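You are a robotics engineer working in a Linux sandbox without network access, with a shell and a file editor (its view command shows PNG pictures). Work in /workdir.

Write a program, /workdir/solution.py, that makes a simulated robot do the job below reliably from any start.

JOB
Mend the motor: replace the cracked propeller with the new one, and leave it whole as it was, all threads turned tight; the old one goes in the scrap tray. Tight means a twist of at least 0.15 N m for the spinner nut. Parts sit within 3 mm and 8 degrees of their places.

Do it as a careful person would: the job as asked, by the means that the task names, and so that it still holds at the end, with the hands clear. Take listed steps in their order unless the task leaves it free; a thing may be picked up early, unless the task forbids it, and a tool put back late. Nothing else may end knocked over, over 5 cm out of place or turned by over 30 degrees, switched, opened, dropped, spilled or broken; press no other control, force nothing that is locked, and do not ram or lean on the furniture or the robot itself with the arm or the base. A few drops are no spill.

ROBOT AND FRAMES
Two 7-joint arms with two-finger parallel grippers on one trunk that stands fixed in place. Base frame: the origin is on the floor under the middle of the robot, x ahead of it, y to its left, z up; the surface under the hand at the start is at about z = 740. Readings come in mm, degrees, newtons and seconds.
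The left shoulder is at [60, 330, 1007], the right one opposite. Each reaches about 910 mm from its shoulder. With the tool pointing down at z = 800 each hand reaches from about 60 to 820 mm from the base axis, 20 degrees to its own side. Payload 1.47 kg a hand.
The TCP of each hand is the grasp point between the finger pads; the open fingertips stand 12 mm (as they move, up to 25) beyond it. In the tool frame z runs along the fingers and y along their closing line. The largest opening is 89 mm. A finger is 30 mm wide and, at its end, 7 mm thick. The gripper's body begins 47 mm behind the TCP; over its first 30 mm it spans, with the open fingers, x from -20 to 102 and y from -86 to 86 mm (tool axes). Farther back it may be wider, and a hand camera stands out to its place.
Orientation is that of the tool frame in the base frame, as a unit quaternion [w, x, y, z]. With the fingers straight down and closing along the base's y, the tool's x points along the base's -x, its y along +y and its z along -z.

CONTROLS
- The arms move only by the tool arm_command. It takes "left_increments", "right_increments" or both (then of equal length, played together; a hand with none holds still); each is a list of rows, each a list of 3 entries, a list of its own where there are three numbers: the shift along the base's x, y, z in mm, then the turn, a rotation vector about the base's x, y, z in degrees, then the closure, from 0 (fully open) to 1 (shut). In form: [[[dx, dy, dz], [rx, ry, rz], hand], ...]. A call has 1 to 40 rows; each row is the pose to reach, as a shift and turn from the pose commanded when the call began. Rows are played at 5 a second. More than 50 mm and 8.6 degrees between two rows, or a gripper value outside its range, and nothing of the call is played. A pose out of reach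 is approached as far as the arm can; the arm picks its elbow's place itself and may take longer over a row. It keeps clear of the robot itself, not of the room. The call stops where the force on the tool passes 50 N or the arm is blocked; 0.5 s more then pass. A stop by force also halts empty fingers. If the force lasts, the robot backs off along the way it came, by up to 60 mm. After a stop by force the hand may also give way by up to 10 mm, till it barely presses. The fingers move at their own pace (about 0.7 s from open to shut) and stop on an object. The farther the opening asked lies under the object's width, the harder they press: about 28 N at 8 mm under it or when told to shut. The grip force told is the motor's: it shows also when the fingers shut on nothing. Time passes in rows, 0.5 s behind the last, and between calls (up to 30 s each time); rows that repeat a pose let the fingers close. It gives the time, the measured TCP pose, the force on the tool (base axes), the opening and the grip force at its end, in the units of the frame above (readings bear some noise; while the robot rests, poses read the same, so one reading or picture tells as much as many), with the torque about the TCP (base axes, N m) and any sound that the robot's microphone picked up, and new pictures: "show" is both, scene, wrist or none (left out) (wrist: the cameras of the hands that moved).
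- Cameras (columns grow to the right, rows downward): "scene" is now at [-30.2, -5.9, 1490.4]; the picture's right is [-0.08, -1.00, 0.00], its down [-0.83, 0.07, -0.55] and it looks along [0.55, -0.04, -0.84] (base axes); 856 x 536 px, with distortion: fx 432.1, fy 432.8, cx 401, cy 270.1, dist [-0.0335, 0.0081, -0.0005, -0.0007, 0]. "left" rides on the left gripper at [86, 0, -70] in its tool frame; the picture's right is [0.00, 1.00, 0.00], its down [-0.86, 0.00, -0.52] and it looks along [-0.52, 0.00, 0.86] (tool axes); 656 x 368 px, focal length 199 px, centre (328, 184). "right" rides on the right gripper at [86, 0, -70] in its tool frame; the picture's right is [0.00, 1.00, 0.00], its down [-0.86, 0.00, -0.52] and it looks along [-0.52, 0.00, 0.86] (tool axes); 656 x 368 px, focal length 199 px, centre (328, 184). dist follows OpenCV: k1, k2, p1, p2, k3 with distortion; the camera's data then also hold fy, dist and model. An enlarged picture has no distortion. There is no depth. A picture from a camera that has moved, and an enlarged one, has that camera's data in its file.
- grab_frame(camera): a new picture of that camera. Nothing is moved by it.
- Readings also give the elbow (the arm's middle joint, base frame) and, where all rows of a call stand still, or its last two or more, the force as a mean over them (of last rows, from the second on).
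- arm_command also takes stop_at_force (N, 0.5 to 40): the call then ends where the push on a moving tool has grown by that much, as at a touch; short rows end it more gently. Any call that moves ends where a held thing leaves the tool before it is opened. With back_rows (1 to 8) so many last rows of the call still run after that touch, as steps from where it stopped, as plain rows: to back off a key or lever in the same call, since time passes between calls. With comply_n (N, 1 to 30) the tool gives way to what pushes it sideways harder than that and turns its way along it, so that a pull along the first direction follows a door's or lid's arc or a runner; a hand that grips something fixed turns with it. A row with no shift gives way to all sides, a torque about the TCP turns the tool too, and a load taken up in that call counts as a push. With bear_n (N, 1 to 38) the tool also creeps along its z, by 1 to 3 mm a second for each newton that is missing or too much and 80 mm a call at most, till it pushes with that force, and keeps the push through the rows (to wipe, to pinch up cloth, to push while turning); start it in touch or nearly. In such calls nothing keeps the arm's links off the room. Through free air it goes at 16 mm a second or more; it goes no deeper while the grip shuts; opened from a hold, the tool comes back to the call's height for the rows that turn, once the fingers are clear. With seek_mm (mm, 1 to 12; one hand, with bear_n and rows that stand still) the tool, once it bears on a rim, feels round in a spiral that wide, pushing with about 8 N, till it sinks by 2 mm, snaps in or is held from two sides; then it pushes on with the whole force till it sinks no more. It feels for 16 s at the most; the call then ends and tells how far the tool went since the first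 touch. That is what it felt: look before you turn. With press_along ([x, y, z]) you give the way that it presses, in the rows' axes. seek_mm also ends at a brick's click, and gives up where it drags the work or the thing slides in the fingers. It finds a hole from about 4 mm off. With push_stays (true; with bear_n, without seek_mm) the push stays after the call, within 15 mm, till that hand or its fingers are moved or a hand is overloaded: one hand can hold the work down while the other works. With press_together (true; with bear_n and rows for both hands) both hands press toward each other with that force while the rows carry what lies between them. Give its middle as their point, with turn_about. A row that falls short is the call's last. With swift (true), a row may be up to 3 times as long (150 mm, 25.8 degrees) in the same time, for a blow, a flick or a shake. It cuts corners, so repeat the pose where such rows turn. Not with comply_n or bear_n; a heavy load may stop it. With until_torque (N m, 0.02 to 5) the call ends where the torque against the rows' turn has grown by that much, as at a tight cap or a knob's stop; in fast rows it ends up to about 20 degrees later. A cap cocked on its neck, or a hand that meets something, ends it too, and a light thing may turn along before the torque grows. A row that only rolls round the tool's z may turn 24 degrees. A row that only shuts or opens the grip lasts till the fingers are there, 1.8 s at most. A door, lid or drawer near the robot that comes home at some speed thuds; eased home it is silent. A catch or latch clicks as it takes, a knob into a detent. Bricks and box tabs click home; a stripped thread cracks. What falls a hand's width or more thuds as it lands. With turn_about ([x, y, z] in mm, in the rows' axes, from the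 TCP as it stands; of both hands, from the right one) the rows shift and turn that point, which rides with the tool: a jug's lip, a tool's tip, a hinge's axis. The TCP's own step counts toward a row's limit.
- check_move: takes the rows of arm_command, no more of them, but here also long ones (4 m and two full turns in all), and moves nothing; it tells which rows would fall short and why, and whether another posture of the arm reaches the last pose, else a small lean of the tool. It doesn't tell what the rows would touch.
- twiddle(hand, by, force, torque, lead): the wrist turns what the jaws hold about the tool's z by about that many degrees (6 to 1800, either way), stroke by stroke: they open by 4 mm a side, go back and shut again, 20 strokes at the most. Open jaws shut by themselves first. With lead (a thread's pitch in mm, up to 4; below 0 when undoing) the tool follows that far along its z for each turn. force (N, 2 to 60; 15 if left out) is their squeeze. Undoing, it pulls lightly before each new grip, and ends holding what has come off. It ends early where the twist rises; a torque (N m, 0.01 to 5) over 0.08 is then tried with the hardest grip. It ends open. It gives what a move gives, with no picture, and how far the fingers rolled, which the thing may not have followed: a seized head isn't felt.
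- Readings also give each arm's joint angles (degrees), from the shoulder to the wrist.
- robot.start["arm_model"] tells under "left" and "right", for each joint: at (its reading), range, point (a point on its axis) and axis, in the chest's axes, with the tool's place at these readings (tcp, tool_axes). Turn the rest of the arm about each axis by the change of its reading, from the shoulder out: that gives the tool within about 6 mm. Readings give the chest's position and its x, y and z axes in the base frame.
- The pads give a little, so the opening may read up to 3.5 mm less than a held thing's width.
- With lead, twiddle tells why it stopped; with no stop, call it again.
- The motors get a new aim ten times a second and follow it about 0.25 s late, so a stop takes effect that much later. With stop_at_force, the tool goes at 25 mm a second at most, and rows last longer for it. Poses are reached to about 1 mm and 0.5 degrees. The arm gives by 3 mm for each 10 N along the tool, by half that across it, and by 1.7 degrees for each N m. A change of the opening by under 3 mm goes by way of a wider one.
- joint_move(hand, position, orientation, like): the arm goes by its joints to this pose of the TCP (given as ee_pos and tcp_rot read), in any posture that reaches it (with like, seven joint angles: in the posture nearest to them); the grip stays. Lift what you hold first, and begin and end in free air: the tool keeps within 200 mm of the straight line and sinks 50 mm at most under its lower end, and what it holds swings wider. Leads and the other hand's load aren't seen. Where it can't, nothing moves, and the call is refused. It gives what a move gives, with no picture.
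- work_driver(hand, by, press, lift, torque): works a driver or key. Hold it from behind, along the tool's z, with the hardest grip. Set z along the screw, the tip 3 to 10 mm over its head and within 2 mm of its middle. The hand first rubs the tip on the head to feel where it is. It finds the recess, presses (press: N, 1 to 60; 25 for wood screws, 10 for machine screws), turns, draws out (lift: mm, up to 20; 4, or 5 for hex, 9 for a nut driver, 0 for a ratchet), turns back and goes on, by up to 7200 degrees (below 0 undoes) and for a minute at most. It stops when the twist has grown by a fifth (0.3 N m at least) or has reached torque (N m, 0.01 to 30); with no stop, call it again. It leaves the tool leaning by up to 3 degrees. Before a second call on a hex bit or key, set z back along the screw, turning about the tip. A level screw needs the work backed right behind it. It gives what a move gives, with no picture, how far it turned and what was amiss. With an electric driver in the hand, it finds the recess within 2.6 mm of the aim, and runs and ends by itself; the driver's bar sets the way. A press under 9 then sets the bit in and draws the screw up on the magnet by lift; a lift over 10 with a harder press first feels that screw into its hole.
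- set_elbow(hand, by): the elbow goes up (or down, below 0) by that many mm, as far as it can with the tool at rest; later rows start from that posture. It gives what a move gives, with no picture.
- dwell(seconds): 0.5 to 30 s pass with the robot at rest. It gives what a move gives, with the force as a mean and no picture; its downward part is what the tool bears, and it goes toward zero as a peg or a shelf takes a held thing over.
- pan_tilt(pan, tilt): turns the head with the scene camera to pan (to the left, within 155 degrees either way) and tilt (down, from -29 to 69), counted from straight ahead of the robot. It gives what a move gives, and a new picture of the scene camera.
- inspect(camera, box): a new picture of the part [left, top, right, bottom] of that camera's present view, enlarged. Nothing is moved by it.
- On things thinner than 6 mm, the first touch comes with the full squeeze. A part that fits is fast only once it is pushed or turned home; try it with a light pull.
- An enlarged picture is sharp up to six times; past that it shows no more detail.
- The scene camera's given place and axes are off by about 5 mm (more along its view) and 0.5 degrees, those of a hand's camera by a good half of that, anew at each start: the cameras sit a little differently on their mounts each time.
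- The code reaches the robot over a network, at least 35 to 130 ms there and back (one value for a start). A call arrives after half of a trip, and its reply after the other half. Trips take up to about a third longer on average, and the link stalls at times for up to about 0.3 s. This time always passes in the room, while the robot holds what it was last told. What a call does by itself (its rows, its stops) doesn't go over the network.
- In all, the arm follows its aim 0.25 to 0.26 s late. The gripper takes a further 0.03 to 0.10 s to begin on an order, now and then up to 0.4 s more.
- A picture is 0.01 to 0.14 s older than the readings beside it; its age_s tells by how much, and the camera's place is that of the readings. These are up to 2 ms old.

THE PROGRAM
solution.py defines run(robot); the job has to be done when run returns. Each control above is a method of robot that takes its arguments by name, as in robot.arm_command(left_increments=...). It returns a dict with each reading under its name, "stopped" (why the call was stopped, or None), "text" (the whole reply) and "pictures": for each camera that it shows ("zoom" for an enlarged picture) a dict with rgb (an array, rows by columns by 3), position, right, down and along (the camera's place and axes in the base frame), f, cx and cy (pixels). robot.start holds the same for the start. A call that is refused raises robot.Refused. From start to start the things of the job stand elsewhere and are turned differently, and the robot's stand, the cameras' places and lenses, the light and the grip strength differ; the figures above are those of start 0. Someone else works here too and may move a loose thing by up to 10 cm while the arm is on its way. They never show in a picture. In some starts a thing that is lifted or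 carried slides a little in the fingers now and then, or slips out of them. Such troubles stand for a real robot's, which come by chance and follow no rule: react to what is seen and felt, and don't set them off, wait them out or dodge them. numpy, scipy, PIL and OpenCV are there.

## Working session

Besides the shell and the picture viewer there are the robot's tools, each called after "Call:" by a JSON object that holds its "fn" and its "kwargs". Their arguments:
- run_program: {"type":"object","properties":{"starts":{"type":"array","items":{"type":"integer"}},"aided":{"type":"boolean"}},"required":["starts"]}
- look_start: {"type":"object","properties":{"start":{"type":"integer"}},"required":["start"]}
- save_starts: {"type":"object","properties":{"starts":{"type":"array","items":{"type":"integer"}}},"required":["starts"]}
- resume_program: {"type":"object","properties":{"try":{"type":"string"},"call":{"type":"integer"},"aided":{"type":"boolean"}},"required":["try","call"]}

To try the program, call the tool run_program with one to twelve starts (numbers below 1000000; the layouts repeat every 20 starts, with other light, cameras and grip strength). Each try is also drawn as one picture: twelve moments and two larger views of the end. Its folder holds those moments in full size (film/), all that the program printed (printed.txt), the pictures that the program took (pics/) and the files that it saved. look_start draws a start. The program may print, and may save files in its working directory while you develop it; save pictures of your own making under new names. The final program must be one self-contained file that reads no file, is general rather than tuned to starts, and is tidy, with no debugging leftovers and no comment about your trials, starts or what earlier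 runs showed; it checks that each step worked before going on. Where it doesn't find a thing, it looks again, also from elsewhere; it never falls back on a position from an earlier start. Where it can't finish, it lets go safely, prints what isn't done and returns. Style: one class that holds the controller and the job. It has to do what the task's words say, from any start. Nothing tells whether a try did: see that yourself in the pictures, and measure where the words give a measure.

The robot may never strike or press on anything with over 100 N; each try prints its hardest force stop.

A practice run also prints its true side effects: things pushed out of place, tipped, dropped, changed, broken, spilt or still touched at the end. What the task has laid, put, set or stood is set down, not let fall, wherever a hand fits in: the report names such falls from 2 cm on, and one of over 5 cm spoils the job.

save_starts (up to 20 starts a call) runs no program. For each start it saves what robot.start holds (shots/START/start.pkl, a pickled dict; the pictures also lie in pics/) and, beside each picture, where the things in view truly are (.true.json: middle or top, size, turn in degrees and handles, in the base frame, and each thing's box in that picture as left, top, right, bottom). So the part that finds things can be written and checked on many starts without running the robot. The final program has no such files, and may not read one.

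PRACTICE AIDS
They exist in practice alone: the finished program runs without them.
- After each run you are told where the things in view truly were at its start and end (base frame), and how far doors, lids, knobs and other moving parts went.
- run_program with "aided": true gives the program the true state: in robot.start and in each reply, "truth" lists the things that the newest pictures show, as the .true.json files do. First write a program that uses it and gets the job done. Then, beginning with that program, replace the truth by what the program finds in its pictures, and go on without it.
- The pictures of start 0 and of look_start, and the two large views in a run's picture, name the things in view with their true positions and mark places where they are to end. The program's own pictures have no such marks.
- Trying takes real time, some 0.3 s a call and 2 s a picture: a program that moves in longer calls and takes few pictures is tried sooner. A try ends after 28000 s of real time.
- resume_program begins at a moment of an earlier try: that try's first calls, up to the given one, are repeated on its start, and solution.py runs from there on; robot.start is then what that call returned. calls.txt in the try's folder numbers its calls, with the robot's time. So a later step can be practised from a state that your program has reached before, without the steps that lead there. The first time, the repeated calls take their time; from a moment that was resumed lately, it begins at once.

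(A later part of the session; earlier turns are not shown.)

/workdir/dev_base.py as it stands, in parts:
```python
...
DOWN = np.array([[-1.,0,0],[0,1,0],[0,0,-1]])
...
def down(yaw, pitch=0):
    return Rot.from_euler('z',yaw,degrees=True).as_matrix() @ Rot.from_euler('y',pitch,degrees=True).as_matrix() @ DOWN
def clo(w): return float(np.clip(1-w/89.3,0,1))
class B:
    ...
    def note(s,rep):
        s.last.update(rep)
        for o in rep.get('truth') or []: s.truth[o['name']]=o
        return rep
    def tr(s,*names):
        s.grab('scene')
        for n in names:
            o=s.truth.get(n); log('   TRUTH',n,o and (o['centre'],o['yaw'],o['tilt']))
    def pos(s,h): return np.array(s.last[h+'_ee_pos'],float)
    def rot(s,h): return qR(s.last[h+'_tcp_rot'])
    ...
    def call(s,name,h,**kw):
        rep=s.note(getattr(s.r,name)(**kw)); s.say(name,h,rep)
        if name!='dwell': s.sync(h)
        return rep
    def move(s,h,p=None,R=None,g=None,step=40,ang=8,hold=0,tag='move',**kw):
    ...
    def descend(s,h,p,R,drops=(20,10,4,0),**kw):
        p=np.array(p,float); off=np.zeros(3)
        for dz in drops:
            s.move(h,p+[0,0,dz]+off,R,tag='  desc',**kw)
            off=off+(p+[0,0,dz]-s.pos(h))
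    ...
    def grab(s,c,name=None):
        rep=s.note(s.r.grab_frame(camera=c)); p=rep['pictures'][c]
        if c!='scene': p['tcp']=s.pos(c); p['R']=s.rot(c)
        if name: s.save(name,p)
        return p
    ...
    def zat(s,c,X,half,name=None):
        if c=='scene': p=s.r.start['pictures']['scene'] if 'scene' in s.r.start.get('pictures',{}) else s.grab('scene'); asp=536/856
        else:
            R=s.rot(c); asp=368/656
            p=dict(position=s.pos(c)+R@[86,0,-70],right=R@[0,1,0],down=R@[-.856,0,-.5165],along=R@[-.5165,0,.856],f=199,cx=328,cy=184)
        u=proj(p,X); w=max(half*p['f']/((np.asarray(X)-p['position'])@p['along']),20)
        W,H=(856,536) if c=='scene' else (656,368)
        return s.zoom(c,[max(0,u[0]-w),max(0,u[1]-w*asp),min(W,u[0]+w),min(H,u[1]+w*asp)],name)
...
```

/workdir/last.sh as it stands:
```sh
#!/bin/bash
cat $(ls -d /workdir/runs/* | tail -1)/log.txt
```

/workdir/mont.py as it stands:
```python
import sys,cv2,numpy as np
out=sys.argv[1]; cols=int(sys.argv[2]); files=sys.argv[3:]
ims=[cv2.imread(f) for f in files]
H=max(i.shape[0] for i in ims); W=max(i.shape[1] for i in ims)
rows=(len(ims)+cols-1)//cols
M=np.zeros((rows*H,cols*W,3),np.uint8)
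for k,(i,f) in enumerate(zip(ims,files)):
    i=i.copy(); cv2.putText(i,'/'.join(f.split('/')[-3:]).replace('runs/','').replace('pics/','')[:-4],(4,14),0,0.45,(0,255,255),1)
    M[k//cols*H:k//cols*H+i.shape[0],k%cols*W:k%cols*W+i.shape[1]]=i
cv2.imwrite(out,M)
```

View /workdir/tmp/a.png

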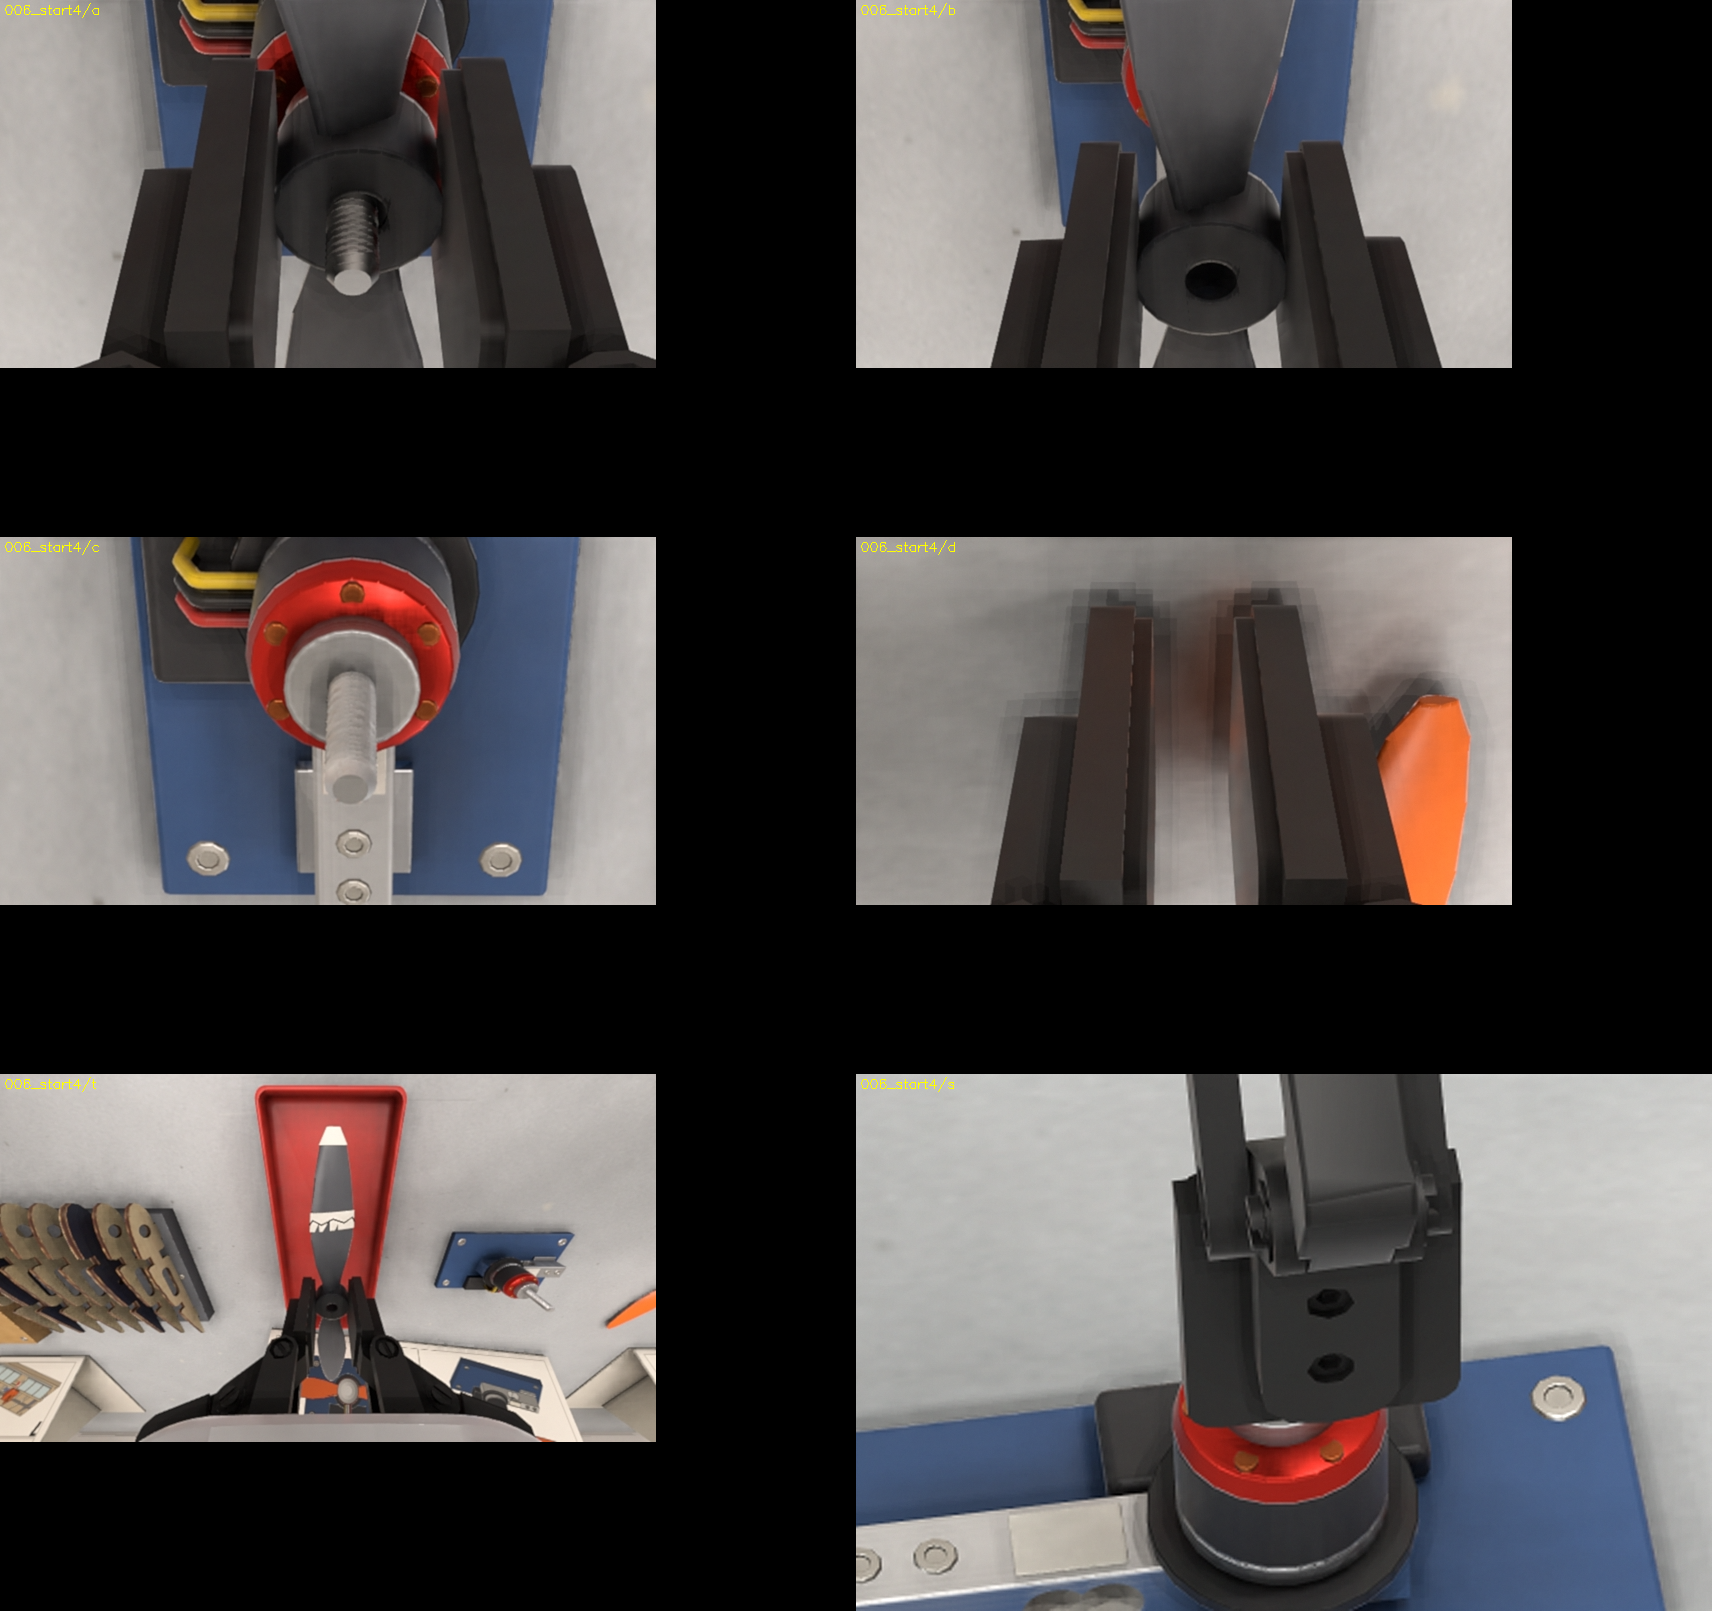

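```bash
cd /workdir; cat > exp6.py <<'EOF'
def run(robot):
    b=B(robot)
    M=np.array([515.,-70,800])
    h='left'
    N=np.array([451.,177,746])
    b.move(h,[451,177,860],down(155),g=clo(36))
    b.descend(h,[451,177,767],down(155),drops=(25,12,5,0),hold=1)
    b.move(h,g=clo(10),hold=4,tag='grip')
    b.zat(h,N,40,'d')
    b.move(h,[451,177,860],step=20)
    b.tr('new propeller')
    b.move(h,[515,-70,870],down(90),step=25,hold=2)
    b.tr('new propeller')
    b.descend(h,[515,-70,848],down(90),drops=(12,5,0),hold=1)
    b.zat(h,M+[0,0,25],40,'e')
    b.move(h,b.cmd[h][0]-[0,0,32],step=1.5,stop_at_force=5,tag='insert')
    b.tr('new propeller')
    b.zat(h,M,40,'f')
    b.move(h,g=clo(34),hold=4,tag='open')
    b.move(h,b.cmd[h][0]+[0,0,60],step=15)
    b.tr('new propeller')
    b.zat(h,M,40,'g')
    b.move(h,[380,300,1000],down(90))
    h='right'
    b.move(h,[515,-70,900],down(-40),step=30,hold=2)
    b.tr('spinner nut')
    b.descend(h,[515,-70,852],down(-40),drops=(25,12,5,0),hold=1)
    b.tr('spinner nut')
    b.zat(h,M+[0,0,20],40,'h')
    b.move(h,b.cmd[h][0]-[0,0,20],step=1,stop_at_force=5,tag='insert')
    b.tr('spinner nut')
EOF
cat dev_base.py exp6.py > solution.py
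```

```text
(no output)
```

Call:
{"fn": "resume_program", "kwargs": {"try": "006_start4", "call": 75, "aided": true}}

```text
start 4: the program ran to its end; ended at 319 s after 33 calls; force stops 0; side effects: th nut is still touched; picture: runs/007_start4/film.png
truly, at the start (base frame, mm): new propeller middle [538.0, 166.0, 746.0], turned 159.0 degrees; spinner nut middle [515.0, -70.0, 822.0], turned -90.0 degrees; cracked propeller middle [515.0, -70.0, 800.0], turned -90.0 degrees; scrap top [485.0, -245.0, 744.0], turned -90.0 degrees; scrap tray middle [485.0, -245.0, 752.0], turned -90.0 degrees; plywood rib middle [530.0, -409.0, 763.0], turned -90.0 degrees; servo wheel middle [485.0, 300.0, 745.0], turned -90.0 degrees; plywood rib middle [530.0, -435.0, 763.0], turned -90.0 degrees; end rib middle [530.0, -461.0, 763.0], turned -90.0 degrees; gear cover middle [570.0, 285.0, 751.0], turned -90.0 degrees; plywood rib middle [530.0, -487.0, 763.0], turned -90.0 degrees
truly, at the end (base frame, mm): new propeller middle [516.0, -70.0, 800.0], turned 95.0 degrees; spinner nut middle [515.0, -70.0, 828.0], turned -109.0 degrees; cracked propeller middle [482.0, -245.0, 750.0], turned -180.0 degrees; scrap top [485.0, -245.0, 744.0], turned -90.0 degrees; scrap tray middle [485.0, -245.0, 752.0], turned -90.0 degrees; leaflet middle [750.0, -131.0, 873.0], turned -98.0 degrees; servo wheel middle [485.0, 300.0, 745.0], turned -90.0 degrees; gear cover middle [570.0, 285.0, 751.0], turned -90.0 degrees; plywood rib middle [530.0, -409.0, 763.0], turned -90.0 degrees; plywood rib middle [530.0, -435.0, 763.0], turned -90.0 degrees; end rib middle [530.0, -461.0, 763.0], turned -90.0 degrees; plywood rib middle [530.0, -487.0, 763.0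], turned -90.0 degrees; leaflet middle [764.0, 420.0, 873.0], turned -90.0 degrees; plywood rib middle [530.0, -513.0, 763.0], turned -90.0 degrees
```

```bash
cd /workdir; ./last.sh | cut -c1-170; R=$(ls -d runs/* | tail -1); tail -1 $R/calls.txt; python3 mont.py tmp/a.png 2 $R/d.png $R/e.png $R/g.png $R/h.png
```

```text
move l 280.7 [448.4, 175.1, 860.5] [ 1.549e+02  4.000e-01 -1.000e-01] F [1.2, -0.4, 0.7] T [-0.01, 0.02, -0.03] o 35.4 0.1 j7 -2.5 
  desc l 281.9 [445.4, 175.0, 790.3] [154.8   0.4  -0.2] F [0.4, -0.3, 0.2] T [-0.02, 0.0, 0.03] o 35.4 0.1 j7 -10.6 
  desc l 282.9 [452.2, 178.0, 780.7] [154.8   0.4  -0.2] F [1.3, 0.2, 0.4] T [0.01, 0.03, -0.01] o 35.4 0.0 j7 -13.3 
  desc l 283.9 [449.6, 177.2, 772.6] [154.8   0.4  -0.2] F [0.0, 0.3, 0.0] T [0.01, 0.03, -0.01] o 35.4 0.0 j7 -14.0 
  desc l 284.9 [452.5, 177.4, 766.3] [154.8   0.4  -0.2] F [0.7, 0.8, 0.6] T [0.02, -0.02, -0.01] o 35.4 0.0 j7 -15.3 
grip l 286.9 [452.4, 177.4, 766.3] [154.8   0.4  -0.2] F [-0.2, 0.5, 0.0] T [0.0, 0.01, -0.02] o 20.1 19.5 j7 -15.3 
move l 288.6 [447.4, 176.8, 859.7] [154.8   0.4  -0.2] F [0.0, -0.6, -0.3] T [-0.03, -0.05, -0.01] o 20.1 18.7 j7 -2.5 
   TRUTH new propeller ([447.0, 177.0, 840.0], 155.0, 0)
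move l 292.0 [510.4, -69.9, 867.9] [90.   0.4 -0.1] F [0.9, -0.2, 0.2] T [0.01, 0.01, 0.0] o 20.1 19.4 j7 -54.9 
   TRUTH new propeller ([511.0, -69.0, 848.0], 90.0, 0)
  desc l 293.1 [512.2, -69.3, 858.3] [90.   0.2 -0.1] F [0.3, -0.6, -0.6] T [-0.03, -0.04, -0.01] o 20.1 19.0 j7 -55.2 
  desc l 294.1 [514.4, -70.3, 854.4] [90.   0.4 -0.1] F [-0.6, -0.1, 1.0] T [0.01, 0.03, 0.01] o 20.1 18.8 j7 -55.3 
  desc l 295.1 [514.8, -69.6, 848.4] [90.   0.4 -0.1] F [-0.2, -0.3, -0.5] T [-0.01, 0.03, 0.01] o 20.1 19.5 j7 -55.5 
insert l 300.3 [515.5, -70.1, 818.8] [90.   0.4 -0.1] F [-1.0, 0.7, 3.2] T [0.01, 0.0, 0.02] o 20.1 18.6 j7 -55.9 
   TRUTH new propeller ([516.0, -69.0, 800.0], 95.0, 0)
open l 302.4 [515.5, -70.0, 816.0] [90.   0.4 -0.1] F [0.2, -0.2, -0.4] T [0.0, 0.02, -0.04] o 34.0 0.1 j7 -55.9 
move l 303.8 [516.3, -69.8, 876.7] [90.   0.4 -0.1] F [1.0, 0.2, -0.5] T [0.05, 0.01, 0.01] o 34.0 0.0 j7 -55.5 
   TRUTH new propeller ([516.0, -70.0, 800.0], 95.0, 0)
move l 307.0 [375.7, 299.4, 1002.2] [90.   0.5 -0.2] F [0.5, 0.5, 0.1] T [-0.02, 0.01, 0.01] o 34.0 0.0 j7 -68.3 
move r 311.2 [516.6, -68.7, 901.8] [-39.8  -0.2   0.3] F [-0.1, 0.4, -0.5] T [-0.01, -0.02, -0.01] o 25.3 21.6 j7 -66.8 
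   TRUTH spinner nut ([516.0, -68.0, 891.0], -109.0, 0)
  desc r 312.4 [515.9, -68.7, 877.9] [-39.8  -0.1   0.1] F [-0.5, 0.1, -0.3] T [-0.02, -0.01, -0.06] o 25.3 21.8 j7 -66.6 
  desc r 313.4 [514.5, -71.2, 863.0] [-39.8  -0.1   0.1] F [-0.2, -0.1, -0.9] T [0.02, 0.01, 0.0] o 25.3 21.9 j7 -66.4 
  desc r 314.4 [514.7, -69.4, 856.9] [-39.8  -0.1   0.1] F [-0.3, -0.7, 0.1] T [0.01, 0.02, 0.01] o 25.3 21.7 j7 -66.1 
  desc r 315.4 [514.9, -69.5, 852.1] [-39.8  -0.1   0.1] F [0.1, 0.4, -1.2] T [0.01, 0.01, 0.01] o 25.3 22.1 j7 -66.0 
   TRUTH spinner nut ([514.0, -69.0, 841.0], -109.0, 0)
insert r 319.0 [515.4, -70.1, 839.2] [-39.8  -0.1   0.1] F [1.2, 0.7, 0.4] T [0.02, -0.02, -0.02] o 25.3 22.1 j7 -66.0 STOP
     ["stopped in row 14 (right hand): the force on the tool changed by as much as was asked; the commanded pose now lies on the row's line, as far along as the tool got"
   TRUTH spinner nut ([515.0, -70.0, 828.0], -109.0, 0)
108 319.1 s grab_frame
```

View /workdir/tmp/a.png

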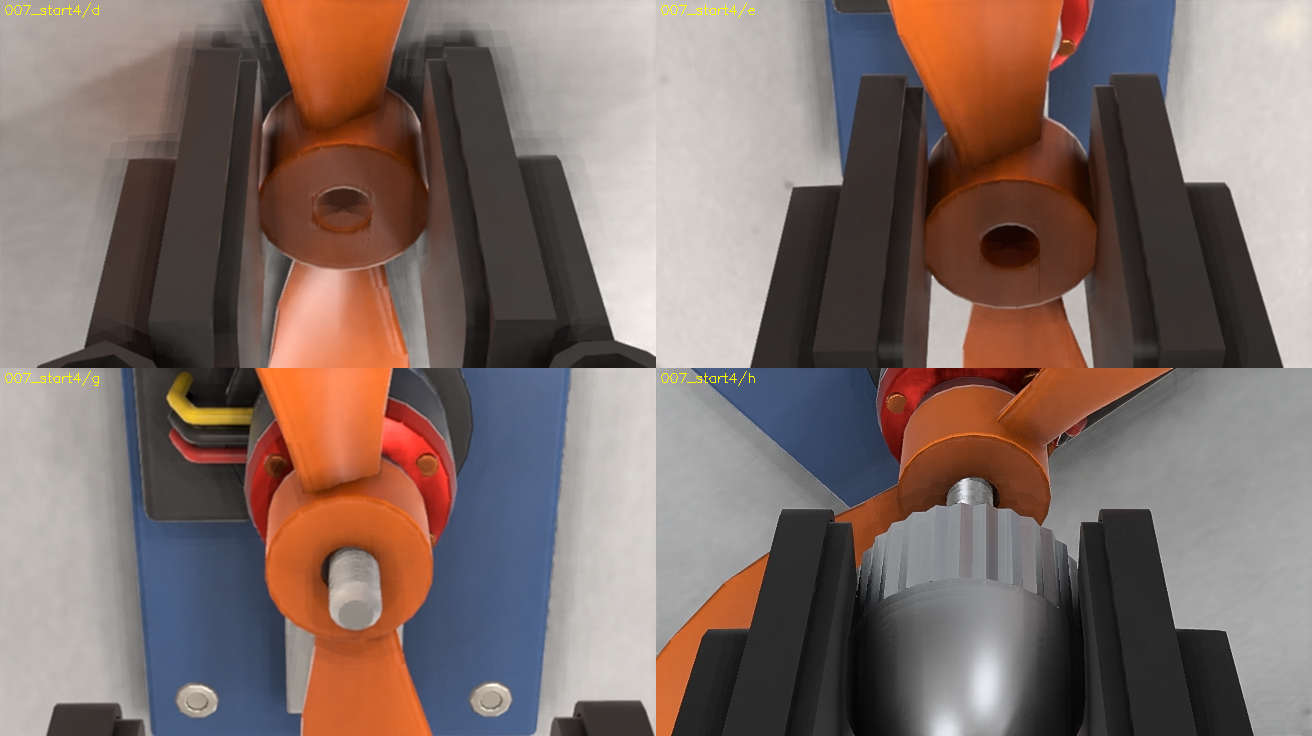

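```bash
cd /workdir; cat > exp7.py <<'EOF'
def run(robot):
    b=B(robot)
    h='right'
    M=np.array([515.,-70,800])
    for k in range(6):
        rep=b.call('twiddle',h,hand=h,by=720,lead=1.0,force=20,torque=0.22)
        b.tr('spinner nut','new propeller')
        if rep['stopped']: break
        z=b.pos(h)[2]
        b.grip[h]=clo(38)
        b.move(h,[515,-70,z],down(-40),hold=1)
    b.zat(h,M+[0,0,20],40,'h')
    b.grip[h]=clo(38)
    b.move(h,[515,-70,833.5],down(-60),hold=1)
    b.move(h,g=1,hold=4)
    b.call('dwell',h,seconds=1)
    b.move(h,R=down(-90),ang=1,until_torque=0.2,tag='torque')
    b.call('dwell',h,seconds=1)
    b.tr('spinner nut','new propeller')
    b.move(h,g=clo(40),hold=4)
    b.move(h,[515,-70,900],hold=1)
    b.tr('spinner nut','new propeller')
EOF
cat dev_base.py exp7.py > solution.py
```

```text
(no output)
```

Call:
{"fn": "resume_program", "kwargs": {"try": "007_start4", "call": 108, "aided": true}}

```text
start 4: the program ran to its end; ended at 496 s after 18 calls; force stops 0; side effects: none; picture: runs/008_start4/film.png
truly, at the start (base frame, mm): new propeller middle [538.0, 166.0, 746.0], turned 159.0 degrees; spinner nut middle [515.0, -70.0, 822.0], turned -90.0 degrees; cracked propeller middle [515.0, -70.0, 800.0], turned -90.0 degrees; scrap top [485.0, -245.0, 744.0], turned -90.0 degrees; scrap tray middle [485.0, -245.0, 752.0], turned -90.0 degrees; plywood rib middle [530.0, -409.0, 763.0], turned -90.0 degrees; servo wheel middle [485.0, 300.0, 745.0], turned -90.0 degrees; plywood rib middle [530.0, -435.0, 763.0], turned -90.0 degrees; end rib middle [530.0, -461.0, 763.0], turned -90.0 degrees; gear cover middle [570.0, 285.0, 751.0], turned -90.0 degrees; plywood rib middle [530.0, -487.0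, 763.0], turned -90.0 degrees
truly, at the end (base frame, mm): new propeller middle [516.0, -70.0, 800.0], turned 91.0 degrees; spinner nut middle [515.0, -70.0, 822.0], turned -108.0 degrees; cracked propeller middle [482.0, -245.0, 750.0], turned -180.0 degrees; scrap top [485.0, -245.0, 744.0], turned -90.0 degrees; scrap tray middle [485.0, -245.0, 752.0], turned -90.0 degrees; leaflet middle [750.0, -131.0, 873.0], turned -98.0 degrees; servo wheel middle [485.0, 300.0, 745.0], turned -90.0 degrees; gear cover middle [570.0, 285.0, 751.0], turned -90.0 degrees; plywood rib middle [530.0, -409.0, 763.0], turned -90.0 degrees; plywood rib middle [530.0, -435.0, 763.0], turned -90.0 degrees; end rib middle [530.0, -461.0, 763.0], turned -90.0 degrees; leaflet middle [764.0, 420.0, 873.0], turned -90.0 degrees; plywood rib middle [530.0, -487.0, 763.0], turned -90.0 degrees
```

```bash
cd /workdir; ./last.sh | cut -c1-400
```

```text
twiddle r 359.2 [515.3, -70.3, 839.0] [139.8  -0.2  -0.4] F [-0.4, -0.2, 0.3] T [-0.04, 0.01, 0.01] o 37.8 0.1 j7 81.3 
     ['fingers rolled: 720.0', 'strokes: 5']
   TRUTH spinner nut ([515.0, -70.0, 826.0], -110.0, 0)
   TRUTH new propeller ([516.0, -70.0, 800.0], 91.0, 0)
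move r 364.7 [515.0, -71.7, 837.7] [-10.6  -0.2   0. ] F [0.4, -0.7, -0.1] T [0.0, 0.0, 0.02] o 37.8 0.1 j7 175.3 
     ['right hand out of reach, approached as far as the arm can: row 20 (row 20: joint 7 at its end (1 is at the shoulder); short by 0.0 mm and 6.0 degrees)']
twiddle r 422.5 [515.4, -69.8, 834.3] [ 1.69e+02 -2.00e-01 -1.00e-01] F [0.5, -0.4, 0.7] T [0.0, 0.01, 0.03] o 38.4 0.0 j7 25.9 
     ['fingers rolled: 720.0', 'strokes: 6']
   TRUTH spinner nut ([515.0, -70.0, 824.0], -114.0, 0)
   TRUTH new propeller ([516.0, -70.0, 800.0], 91.0, 0)
move r 427.2 [514.3, -70.4, 834.4] [-40.   -0.1  -0.1] F [0.4, -0.6, -0.2] T [-0.01, 0.01, 0.0] o 38.4 0.0 j7 -114.1 
twiddle r 474.6 [515.2, -69.5, 833.8] [141.4  -0.2   0.7] F [0.0, 0.4, 0.1] T [-0.04, -0.02, 0.05] o 38.1 0.1 j7 62.9 STOP
     ['fingers rolled: 683.0', 'strokes: 6', 'stopped: the twist at the wrist rose to the torque asked for']
   TRUTH spinner nut ([515.0, -70.0, 822.0], -108.0, 0)
   TRUTH new propeller ([516.0, -70.0, 800.0], 91.0, 0)
move r 479.7 [514.2, -71.3, 833.3] [-60.3  -0.1   0.1] F [0.3, -1.1, -1.3] T [0.0, -0.02, -0.03] o 38.1 0.1 j7 -86.7 
move r 481.5 [515.3, -70.7, 833.7] [-60.3   0.1   0.1] F [2.2, 1.2, 0.5] T [0.03, -0.03, 0.02] o 26.0 22.1 j7 -86.7 
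dwell r 483.1 [515.3, -70.7, 833.7] [-60.3   0.1   0.1] F [2.4, 0.5, -1.0] T [0.0, -0.02, 0.01] o 26.0 21.8 j7 -86.7 
torque r 491.4 [515.0, -71.0, 833.7] [-88.3  -0.3  -0. ] F [-0.1, 0.2, -0.2] T [0.0, 0.02, 0.0] o 25.3 21.9 j7 -59.7 STOP
     ['stopped in row 29 (right hand): the torque grew by the amount asked; the commanded pose is now the measured one']
dwell r 493.0 [515.0, -71.0, 833.7] [-88.2  -0.3  -0. ] F [-0.2, 0.9, 0.8] T [-0.01, -0.01, 0.01] o 25.3 21.9 j7 -59.7 
   TRUTH spinner nut ([515.0, -70.0, 822.0], -108.0, 0)
   TRUTH new propeller ([516.0, -70.0, 800.0], 91.0, 0)
move r 494.9 [515.0, -71.0, 833.7] [-88.2  -0.3  -0. ] F [-0.7, 0.2, -0.1] T [0.02, -0.02, -0.02] o 39.8 0.2 j7 -59.7 
move r 496.1 [514.1, -70.4, 902.3] [-88.2  -0.3  -0. ] F [0.1, 0.6, 0.0] T [0.01, -0.01, -0.02] o 39.8 0.1 j7 -60.3 
   TRUTH spinner nut ([515.0, -70.0, 822.0], -108.0, 0)
   TRUTH new propeller ([516.0, -70.0, 800.0], 91.0, 0)
```

```bash
cd /workdir; grep -n "twiddle" runs/008_start4/calls.txt | tail -1; tail -12 runs/008_start4/calls.txt | tr '\n' ';'; cat > exp8.py <<'EOF'
def run(robot):
    b=B(robot)
    h='right'
    def yaw(): return Rot.from_matrix(b.rot(h)@DOWN.T).as_euler('ZYX',degrees=True)[0]
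    global log
    keep=log
    b.move(h,[515,-70,833.5],down(-60),g=clo(40),hold=1,step=10)
    b.move(h,g=1,hold=4)
    y=-60
    for d in [-1]*12+[-3]*6+[2]*10+[4]*12:
        y+=d
        log=lambda *a:None
        b.move(h,R=down(y),hold=1)
        T=[b.last[h+'_torque'][2]]
        for k in range(2):
            b.call('dwell',h,seconds=0.5); T.append(b.last[h+'_torque'][2])
        if d==4 or y in(-72,-90,-80,-70): b.grab('scene')
        log=keep
        log(y,round(yaw(),1),T,b.last[h+'_opening'],b.truth.get('spinner nut',{}).get('yaw'),b.truth.get('new propeller',{}).get('yaw'))
EOF
cat dev_base.py exp8.py > solution.py
```

```text
115:115 474.6 s twiddle
115 474.6 s twiddle;116 474.7 s grab_frame;117 474.8 s inspect;118 479.7 s arm_command;119 481.5 s arm_command;120 483.1 s dwell;121 491.4 s arm_command;122 493.0 s dwell;123 493.1 s grab_frame;124 494.9 s arm_command;125 496.1 s arm_command;126 496.2 s grab_frame;
```

Call:
{"fn": "resume_program", "kwargs": {"try": "008_start4", "call": 126, "aided": true}}

```text
start 4: the program ran to its end; ended at 631 s after 140 calls; force stops 0; side effects: th nut is still touched; picture: runs/009_start4/film.png
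truly, at the start (base frame, mm): new propeller middle [538.0, 166.0, 746.0], turned 159.0 degrees; spinner nut middle [515.0, -70.0, 822.0], turned -90.0 degrees; cracked propeller middle [515.0, -70.0, 800.0], turned -90.0 degrees; scrap top [485.0, -245.0, 744.0], turned -90.0 degrees; scrap tray middle [485.0, -245.0, 752.0], turned -90.0 degrees; plywood rib middle [530.0, -409.0, 763.0], turned -90.0 degrees; servo wheel middle [485.0, 300.0, 745.0], turned -90.0 degrees; plywood rib middle [530.0, -435.0, 763.0], turned -90.0 degrees; end rib middle [530.0, -461.0, 763.0], turned -90.0 degrees; gear cover middle [570.0, 285.0, 751.0], turned -90.0 degrees; plywood rib middle [530.0, -487.0, 763.0], turned -90.0 degrees
truly, at the end (base frame, mm): new propeller middle [516.0, -70.0, 800.0], turned 91.0 degrees; spinner nut middle [515.0, -70.0, 822.0], turned -94.0 degrees; cracked propeller middle [482.0, -245.0, 750.0], turned -180.0 degrees; scrap top [485.0, -245.0, 744.0], turned -90.0 degrees; scrap tray middle [485.0, -245.0, 752.0], turned -90.0 degrees; leaflet middle [750.0, -131.0, 873.0], turned -98.0 degrees; servo wheel middle [485.0, 300.0, 745.0], turned -90.0 degrees; gear cover middle [570.0, 285.0, 751.0], turned -90.0 degrees; plywood rib middle [530.0, -409.0, 763.0], turned -90.0 degrees; plywood rib middle [530.0, -435.0, 763.0], turned -90.0 degrees; end rib middle [530.0, -461.0, 763.0], turned -90.0 degrees; plywood rib middle [530.0, -487.0, 763.0], turned -90.0 degrees; leaflet middle [764.0, 420.0, 873.0], turned -90.0 degrees; plywood rib middle [530.0, -513.0, 763.0], turned -90.0 degrees
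```

```bash
cd /workdir; ./last.sh | cut -c1-400
```

```text
move r 497.5 [514.3, -69.9, 831.8] [-60.2  -0.1  -0.2] F [0.4, 0.1, 0.2] T [-0.01, 0.0, 0.01] o 39.8 0.1 j7 -86.5 
move r 499.3 [514.7, -69.4, 831.9] [-59.6  -0.2  -0. ] F [1.1, 1.4, 0.8] T [0.0, -0.03, -0.01] o 26.0 21.9 j7 -87.0 
-61 -60.5 [0.19, 0.2, 0.16] 26.0 -108.0 91.0
-62 -61.8 [0.11, 0.16, 0.09] 26.0 -108.0 91.0
-63 -62.7 [0.13, 0.16, 0.1] 26.0 -108.0 91.0
-64 -63.6 [0.16, 0.11, 0.08] 26.0 -108.0 91.0
-65 -64.8 [0.13, 0.06, -0.02] 26.0 -108.0 91.0
-66 -66.2 [0.11, 0.05, 0.0] 26.0 -108.0 91.0
-67 -66.9 [0.09, 0.0, -0.01] 26.0 -108.0 91.0
-68 -68.0 [0.06, 0.09, 0.08] 26.0 -108.0 91.0
-69 -69.0 [0.11, 0.02, 0.02] 25.7 -108.0 91.0
-70 -69.8 [0.08, 0.01, 0.06] 25.7 -108.0 91.0
-71 -70.7 [0.04, 0.06, 0.06] 25.7 -108.0 91.0
-72 -71.7 [0.06, 0.08, 0.03] 25.7 -108.0 91.0
-75 -75.0 [0.06, 0.01, -0.04] 25.7 -108.0 91.0
-78 -78.0 [0.04, 0.01, -0.02] 25.7 -108.0 91.0
-81 -81.0 [0.04, 0.0, -0.02] 25.7 -108.0 91.0
-84 -84.1 [0.03, -0.01, -0.02] 25.7 -108.0 91.0
-87 -86.9 [0.18, 0.07, 0.05] 25.4 -108.0 91.0
-90 -89.7 [0.25, 0.22, 0.18] 25.4 -109.0 91.0
-88 -88.3 [-0.09, -0.08, -0.03] 25.4 -109.0 91.0
-86 -86.4 [-0.2, -0.19, -0.1] 25.6 -109.0 91.0
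-84 -84.4 [-0.29, -0.22, -0.15] 25.6 -107.0 91.0
-82 -82.1 [-0.22, -0.15, -0.15] 25.6 -107.0 91.0
-80 -80.3 [-0.25, -0.14, -0.07] 25.6 -107.0 91.0
-78 -78.3 [-0.24, -0.18, -0.16] 25.6 -107.0 91.0
-76 -76.2 [-0.23, -0.13, -0.16] 25.6 -107.0 91.0
-74 -74.3 [-0.24, -0.14, -0.13] 25.6 -107.0 91.0
-72 -72.2 [-0.25, -0.22, -0.12] 25.6 -107.0 91.0
-70 -70.0 [-0.2, -0.17, -0.16] 25.6 -107.0 91.0
-66 -66.1 [-0.17, -0.1, -0.03] 26.0 -107.0 91.0
-62 -61.7 [-0.15, -0.12, -0.06] 26.0 -107.0 91.0
-58 -58.0 [-0.15, -0.09, -0.02] 26.0 -107.0 91.0
-54 -54.0 [-0.08, -0.08, -0.06] 25.8 -107.0 91.0
-50 -49.8 [-0.05, 0.04, 0.07] 25.8 -107.0 91.0
-46 -46.2 [-0.01, -0.03, -0.02] 25.8 -107.0 91.0
-42 -41.9 [-0.01, 0.06, 0.06] 25.8 -107.0 91.0
-38 -38.1 [-0.22, -0.11, -0.15] 25.5 -107.0 91.0
-34 -34.1 [-0.25, -0.15, -0.14] 25.5 -105.0 91.0
-30 -30.1 [-0.21, -0.14, -0.09] 25.5 -102.0 91.0
-26 -26.1 [-0.16, -0.09, -0.06] 25.5 -98.0 91.0
-22 -22.1 [-0.12, -0.11, -0.09] 25.5 -94.0 91.0
```

```bash
cd /workdir; cat > exp9.py <<'EOF'
def run(robot):
    b=B(robot)
    global log
    keep=log; log=lambda *a:None
    b.move('right',[330,-480,1000],step=30)
    h='left'
    rng=np.random.default_rng(0)
    def err(P): return (b.pos(h)-P)
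    def s(v): return '(%.1f %.1f %.1f)'%tuple(v)
    for P,y in [([515,-70,880],90),([451,177,850],155),([400,60,850],10),([560,80,880],90)]:
        P=np.array(P,float)
        for mode in ['g1','g.6','shake','slow']:
            b.move(h,P+[rng.uniform(-30,30),rng.uniform(-30,30),60],down(y),step=30)
            b.move(h,P,down(y),step=15,hold=2)
            out=[s(err(P))]
            if mode=='shake':
                for ax in range(2):
                    rows=[]
                    for k in range(32):
                        a=5*(1-k/32); ph=k*np.pi/3
                        rows.append([[a*np.cos(ph),a*np.sin(ph),a*np.sin(ph*0.77)],[0.15*a*np.sin(ph*.9),0.15*a*np.cos(ph*.9),0.15*a*np.cos(ph*1.1)],0.])
                    rows+=[[[0,0,0],[0,0,0],0.]]*2
                    b.note(robot.arm_command(left_increments=rows)); out.append(s(err(P)))
                    b.move(h,b.cmd[h][0]-err(P),hold=1); out.append(s(err(P)))
            elif mode=='slow':
                for k in range(1,8):
                    e=err(P-[0,0,3*(k-1)])
                    b.move(h,b.cmd[h][0]-0.6*e-[0,0,3],hold=1); out.append(s(err(P-[0,0,3*k])))
            else:
                g=1 if mode=='g1' else .6
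                for k in range(7):
                    b.move(h,b.cmd[h][0]-g*err(P),hold=1); out.append(s(err(P)))
            keep(y,mode,' '.join(out))
EOF
cat dev_base.py exp9.py > solution.py
```

```text
(no output)
```

Call:
{"fn": "run_program", "kwargs": {"starts": [4]}}

```text
start 4: the program ran to its end; ended at 214 s after 133 calls; force stops 0; side effects: none; picture: runs/010_start4/film.png
truly, at the start (base frame, mm): new propeller middle [538.0, 166.0, 746.0], turned 159.0 degrees; spinner nut middle [515.0, -70.0, 822.0], turned -90.0 degrees; cracked propeller middle [515.0, -70.0, 800.0], turned -90.0 degrees; scrap top [485.0, -245.0, 744.0], turned -90.0 degrees; scrap tray middle [485.0, -245.0, 752.0], turned -90.0 degrees; plywood rib middle [530.0, -409.0, 763.0], turned -90.0 degrees; servo wheel middle [485.0, 300.0, 745.0], turned -90.0 degrees; plywood rib middle [530.0, -435.0, 763.0], turned -90.0 degrees; end rib middle [530.0, -461.0, 763.0], turned -90.0 degrees; gear cover middle [570.0, 285.0, 751.0], turned -90.0 degrees; plywood rib middle [530.0, -487.0, 763.0], turned -90.0 degrees
truly, at the end (base frame, mm): new propeller middle [538.0, 166.0, 746.0], turned 159.0 degrees; spinner nut middle [515.0, -70.0, 822.0], turned -90.0 degrees; cracked propeller middle [515.0, -70.0, 800.0], turned -90.0 degrees; scrap top [485.0, -245.0, 744.0], turned -90.0 degrees; gear cover middle [570.0, 285.0, 751.0], turned -90.0 degrees; servo wheel middle [485.0, 300.0, 745.0], turned -90.0 degrees; leaflet middle [750.0, -131.0, 873.0], turned -98.0 degrees; plywood rib middle [530.0, -487.0, 763.0], turned -90.0 degrees; end rib middle [530.0, -461.0, 763.0], turned -90.0 degrees; plywood rib middle [530.0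, -513.0, 763.0], turned -90.0 degrees; plywood rib middle [530.0, -435.0, 763.0], turned -90.0 degrees; plywood rib middle [530.0, -539.0, 763.0], turned -90.0 degrees; plywood rib middle [530.0, -409.0, 763.0], turned -90.0 degrees; end rib middle [530.0, -565.0, 763.0], turned -90.0 degrees; plywood rib middle [530.0, -591.0, 763.0], turned -90.0 degrees; scrap tray middle [485.0, -245.0, 752.0], turned -90.0 degrees
```

```bash
cd /workdir; ./last.sh | cut -c1-400
```

```text
90 g1 (-0.7 -0.2 1.0) (0.6 -0.5 0.2) (-0.8 -0.3 0.2) (0.6 0.5 -0.8) (0.4 0.7 0.6) (0.0 -0.4 -0.5) (0.4 -0.4 0.5) (-0.7 -0.4 -0.8)
90 g.6 (0.9 -0.7 -1.0) (0.0 0.7 0.3) (0.1 0.6 0.3) (-0.1 -0.6 0.1) (-0.1 -0.5 0.2) (-0.1 -0.5 0.2) (-0.1 -0.6 -1.1) (-1.1 -0.3 0.1)
90 shake (-0.3 -0.3 1.2) (0.4 0.3 0.0) (-0.6 0.4 1.1) (-0.1 -0.2 0.2) (-0.1 -0.2 0.1)
90 slow (0.8 0.3 -1.1) (-0.4 0.6 0.0) (0.5 -0.7 -0.1) (-0.5 -0.6 0.4) (0.0 0.5 0.4) (0.1 0.2 0.5) (1.2 0.0 0.1) (-0.1 -1.0 0.2)
155 g1 (1.0 1.8 1.1) (-0.5 -0.9 -0.3) (-0.4 -0.7 -0.3) (-0.6 0.3 -0.3) (0.7 -0.8 -0.4) (-0.2 0.6 -0.1) (-0.2 0.5 -0.2) (0.2 -0.9 0.8)
155 g.6 (0.5 0.7 0.0) (-0.5 -0.3 -0.1) (0.4 -0.1 0.3) (0.4 -0.2 0.4) (0.4 -0.1 0.3) (0.3 -0.2 0.3) (-0.6 0.1 -0.8) (-0.6 0.1 -0.7)
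155 shake (-0.6 0.9 0.5) (0.4 0.6 0.0) (-0.1 -0.5 0.3) (-0.1 -0.4 0.6) (1.4 0.4 0.4)
155 slow (-0.7 1.0 0.1) (0.8 0.8 1.1) (-0.5 -1.2 -0.4) (0.0 0.0 -1.3) (-0.2 1.3 -0.2) (0.3 -0.1 -0.2) (0.0 0.3 -0.3) (0.2 -1.7 0.3)
10 g1 (0.0 1.3 -0.4) (0.0 -1.1 0.9) (0.3 -0.1 0.7) (-0.3 0.1 -0.7) (-0.3 0.1 -0.7) (0.1 -0.4 -0.4) (0.1 -0.6 0.0) (0.5 0.5 0.0)
10 g.6 (-0.7 -0.3 -0.9) (-0.6 -0.4 0.2) (0.7 -0.6 0.2) (0.6 0.4 1.2) (-0.8 -0.3 0.0) (0.5 0.7 0.3) (0.4 0.7 0.2) (0.3 -0.7 -1.0)
10 shake (1.1 0.1 1.2) (0.1 0.1 0.1) (0.1 0.1 0.1) (1.1 0.8 0.3) (-0.1 -0.3 0.3)
10 slow (-1.6 -0.6 0.2) (1.6 0.3 -0.7) (0.1 -0.6 -0.4) (-0.7 0.5 0.7) (0.3 0.6 0.7) (0.0 -0.5 0.6) (0.6 0.4 -0.7) (0.5 0.7 -0.5)
90 g1 (-0.3 2.1 -1.0) (0.3 -1.5 0.2) (0.4 -0.2 0.4) (0.4 -0.3 0.3) (-0.7 -0.1 -0.7) (0.2 0.0 0.5) (0.5 1.0 0.4) (0.3 -0.2 -0.7)
90 g.6 (-0.3 0.2 0.2) (1.0 0.3 0.3) (-0.1 0.4 0.3) (-0.1 0.4 0.3) (0.7 -0.8 0.2) (-0.2 -0.4 -0.8) (-0.1 1.0 0.5) (-0.1 0.8 -0.9)
90 shake (0.1 -0.4 -0.2) (0.5 1.0 0.4) (0.2 -0.2 0.4) (0.1 -0.4 -0.5) (0.1 -0.4 -0.5)
90 slow (1.0 0.5 0.7) (0.6 -0.5 0.1) (0.8 0.6 -0.2) (-0.1 -0.2 -0.7) (0.3 -0.2 -0.4) (-0.5 -0.4 0.6) (-0.3 -0.5 -0.9) (-0.2 0.9 -0.2)
```

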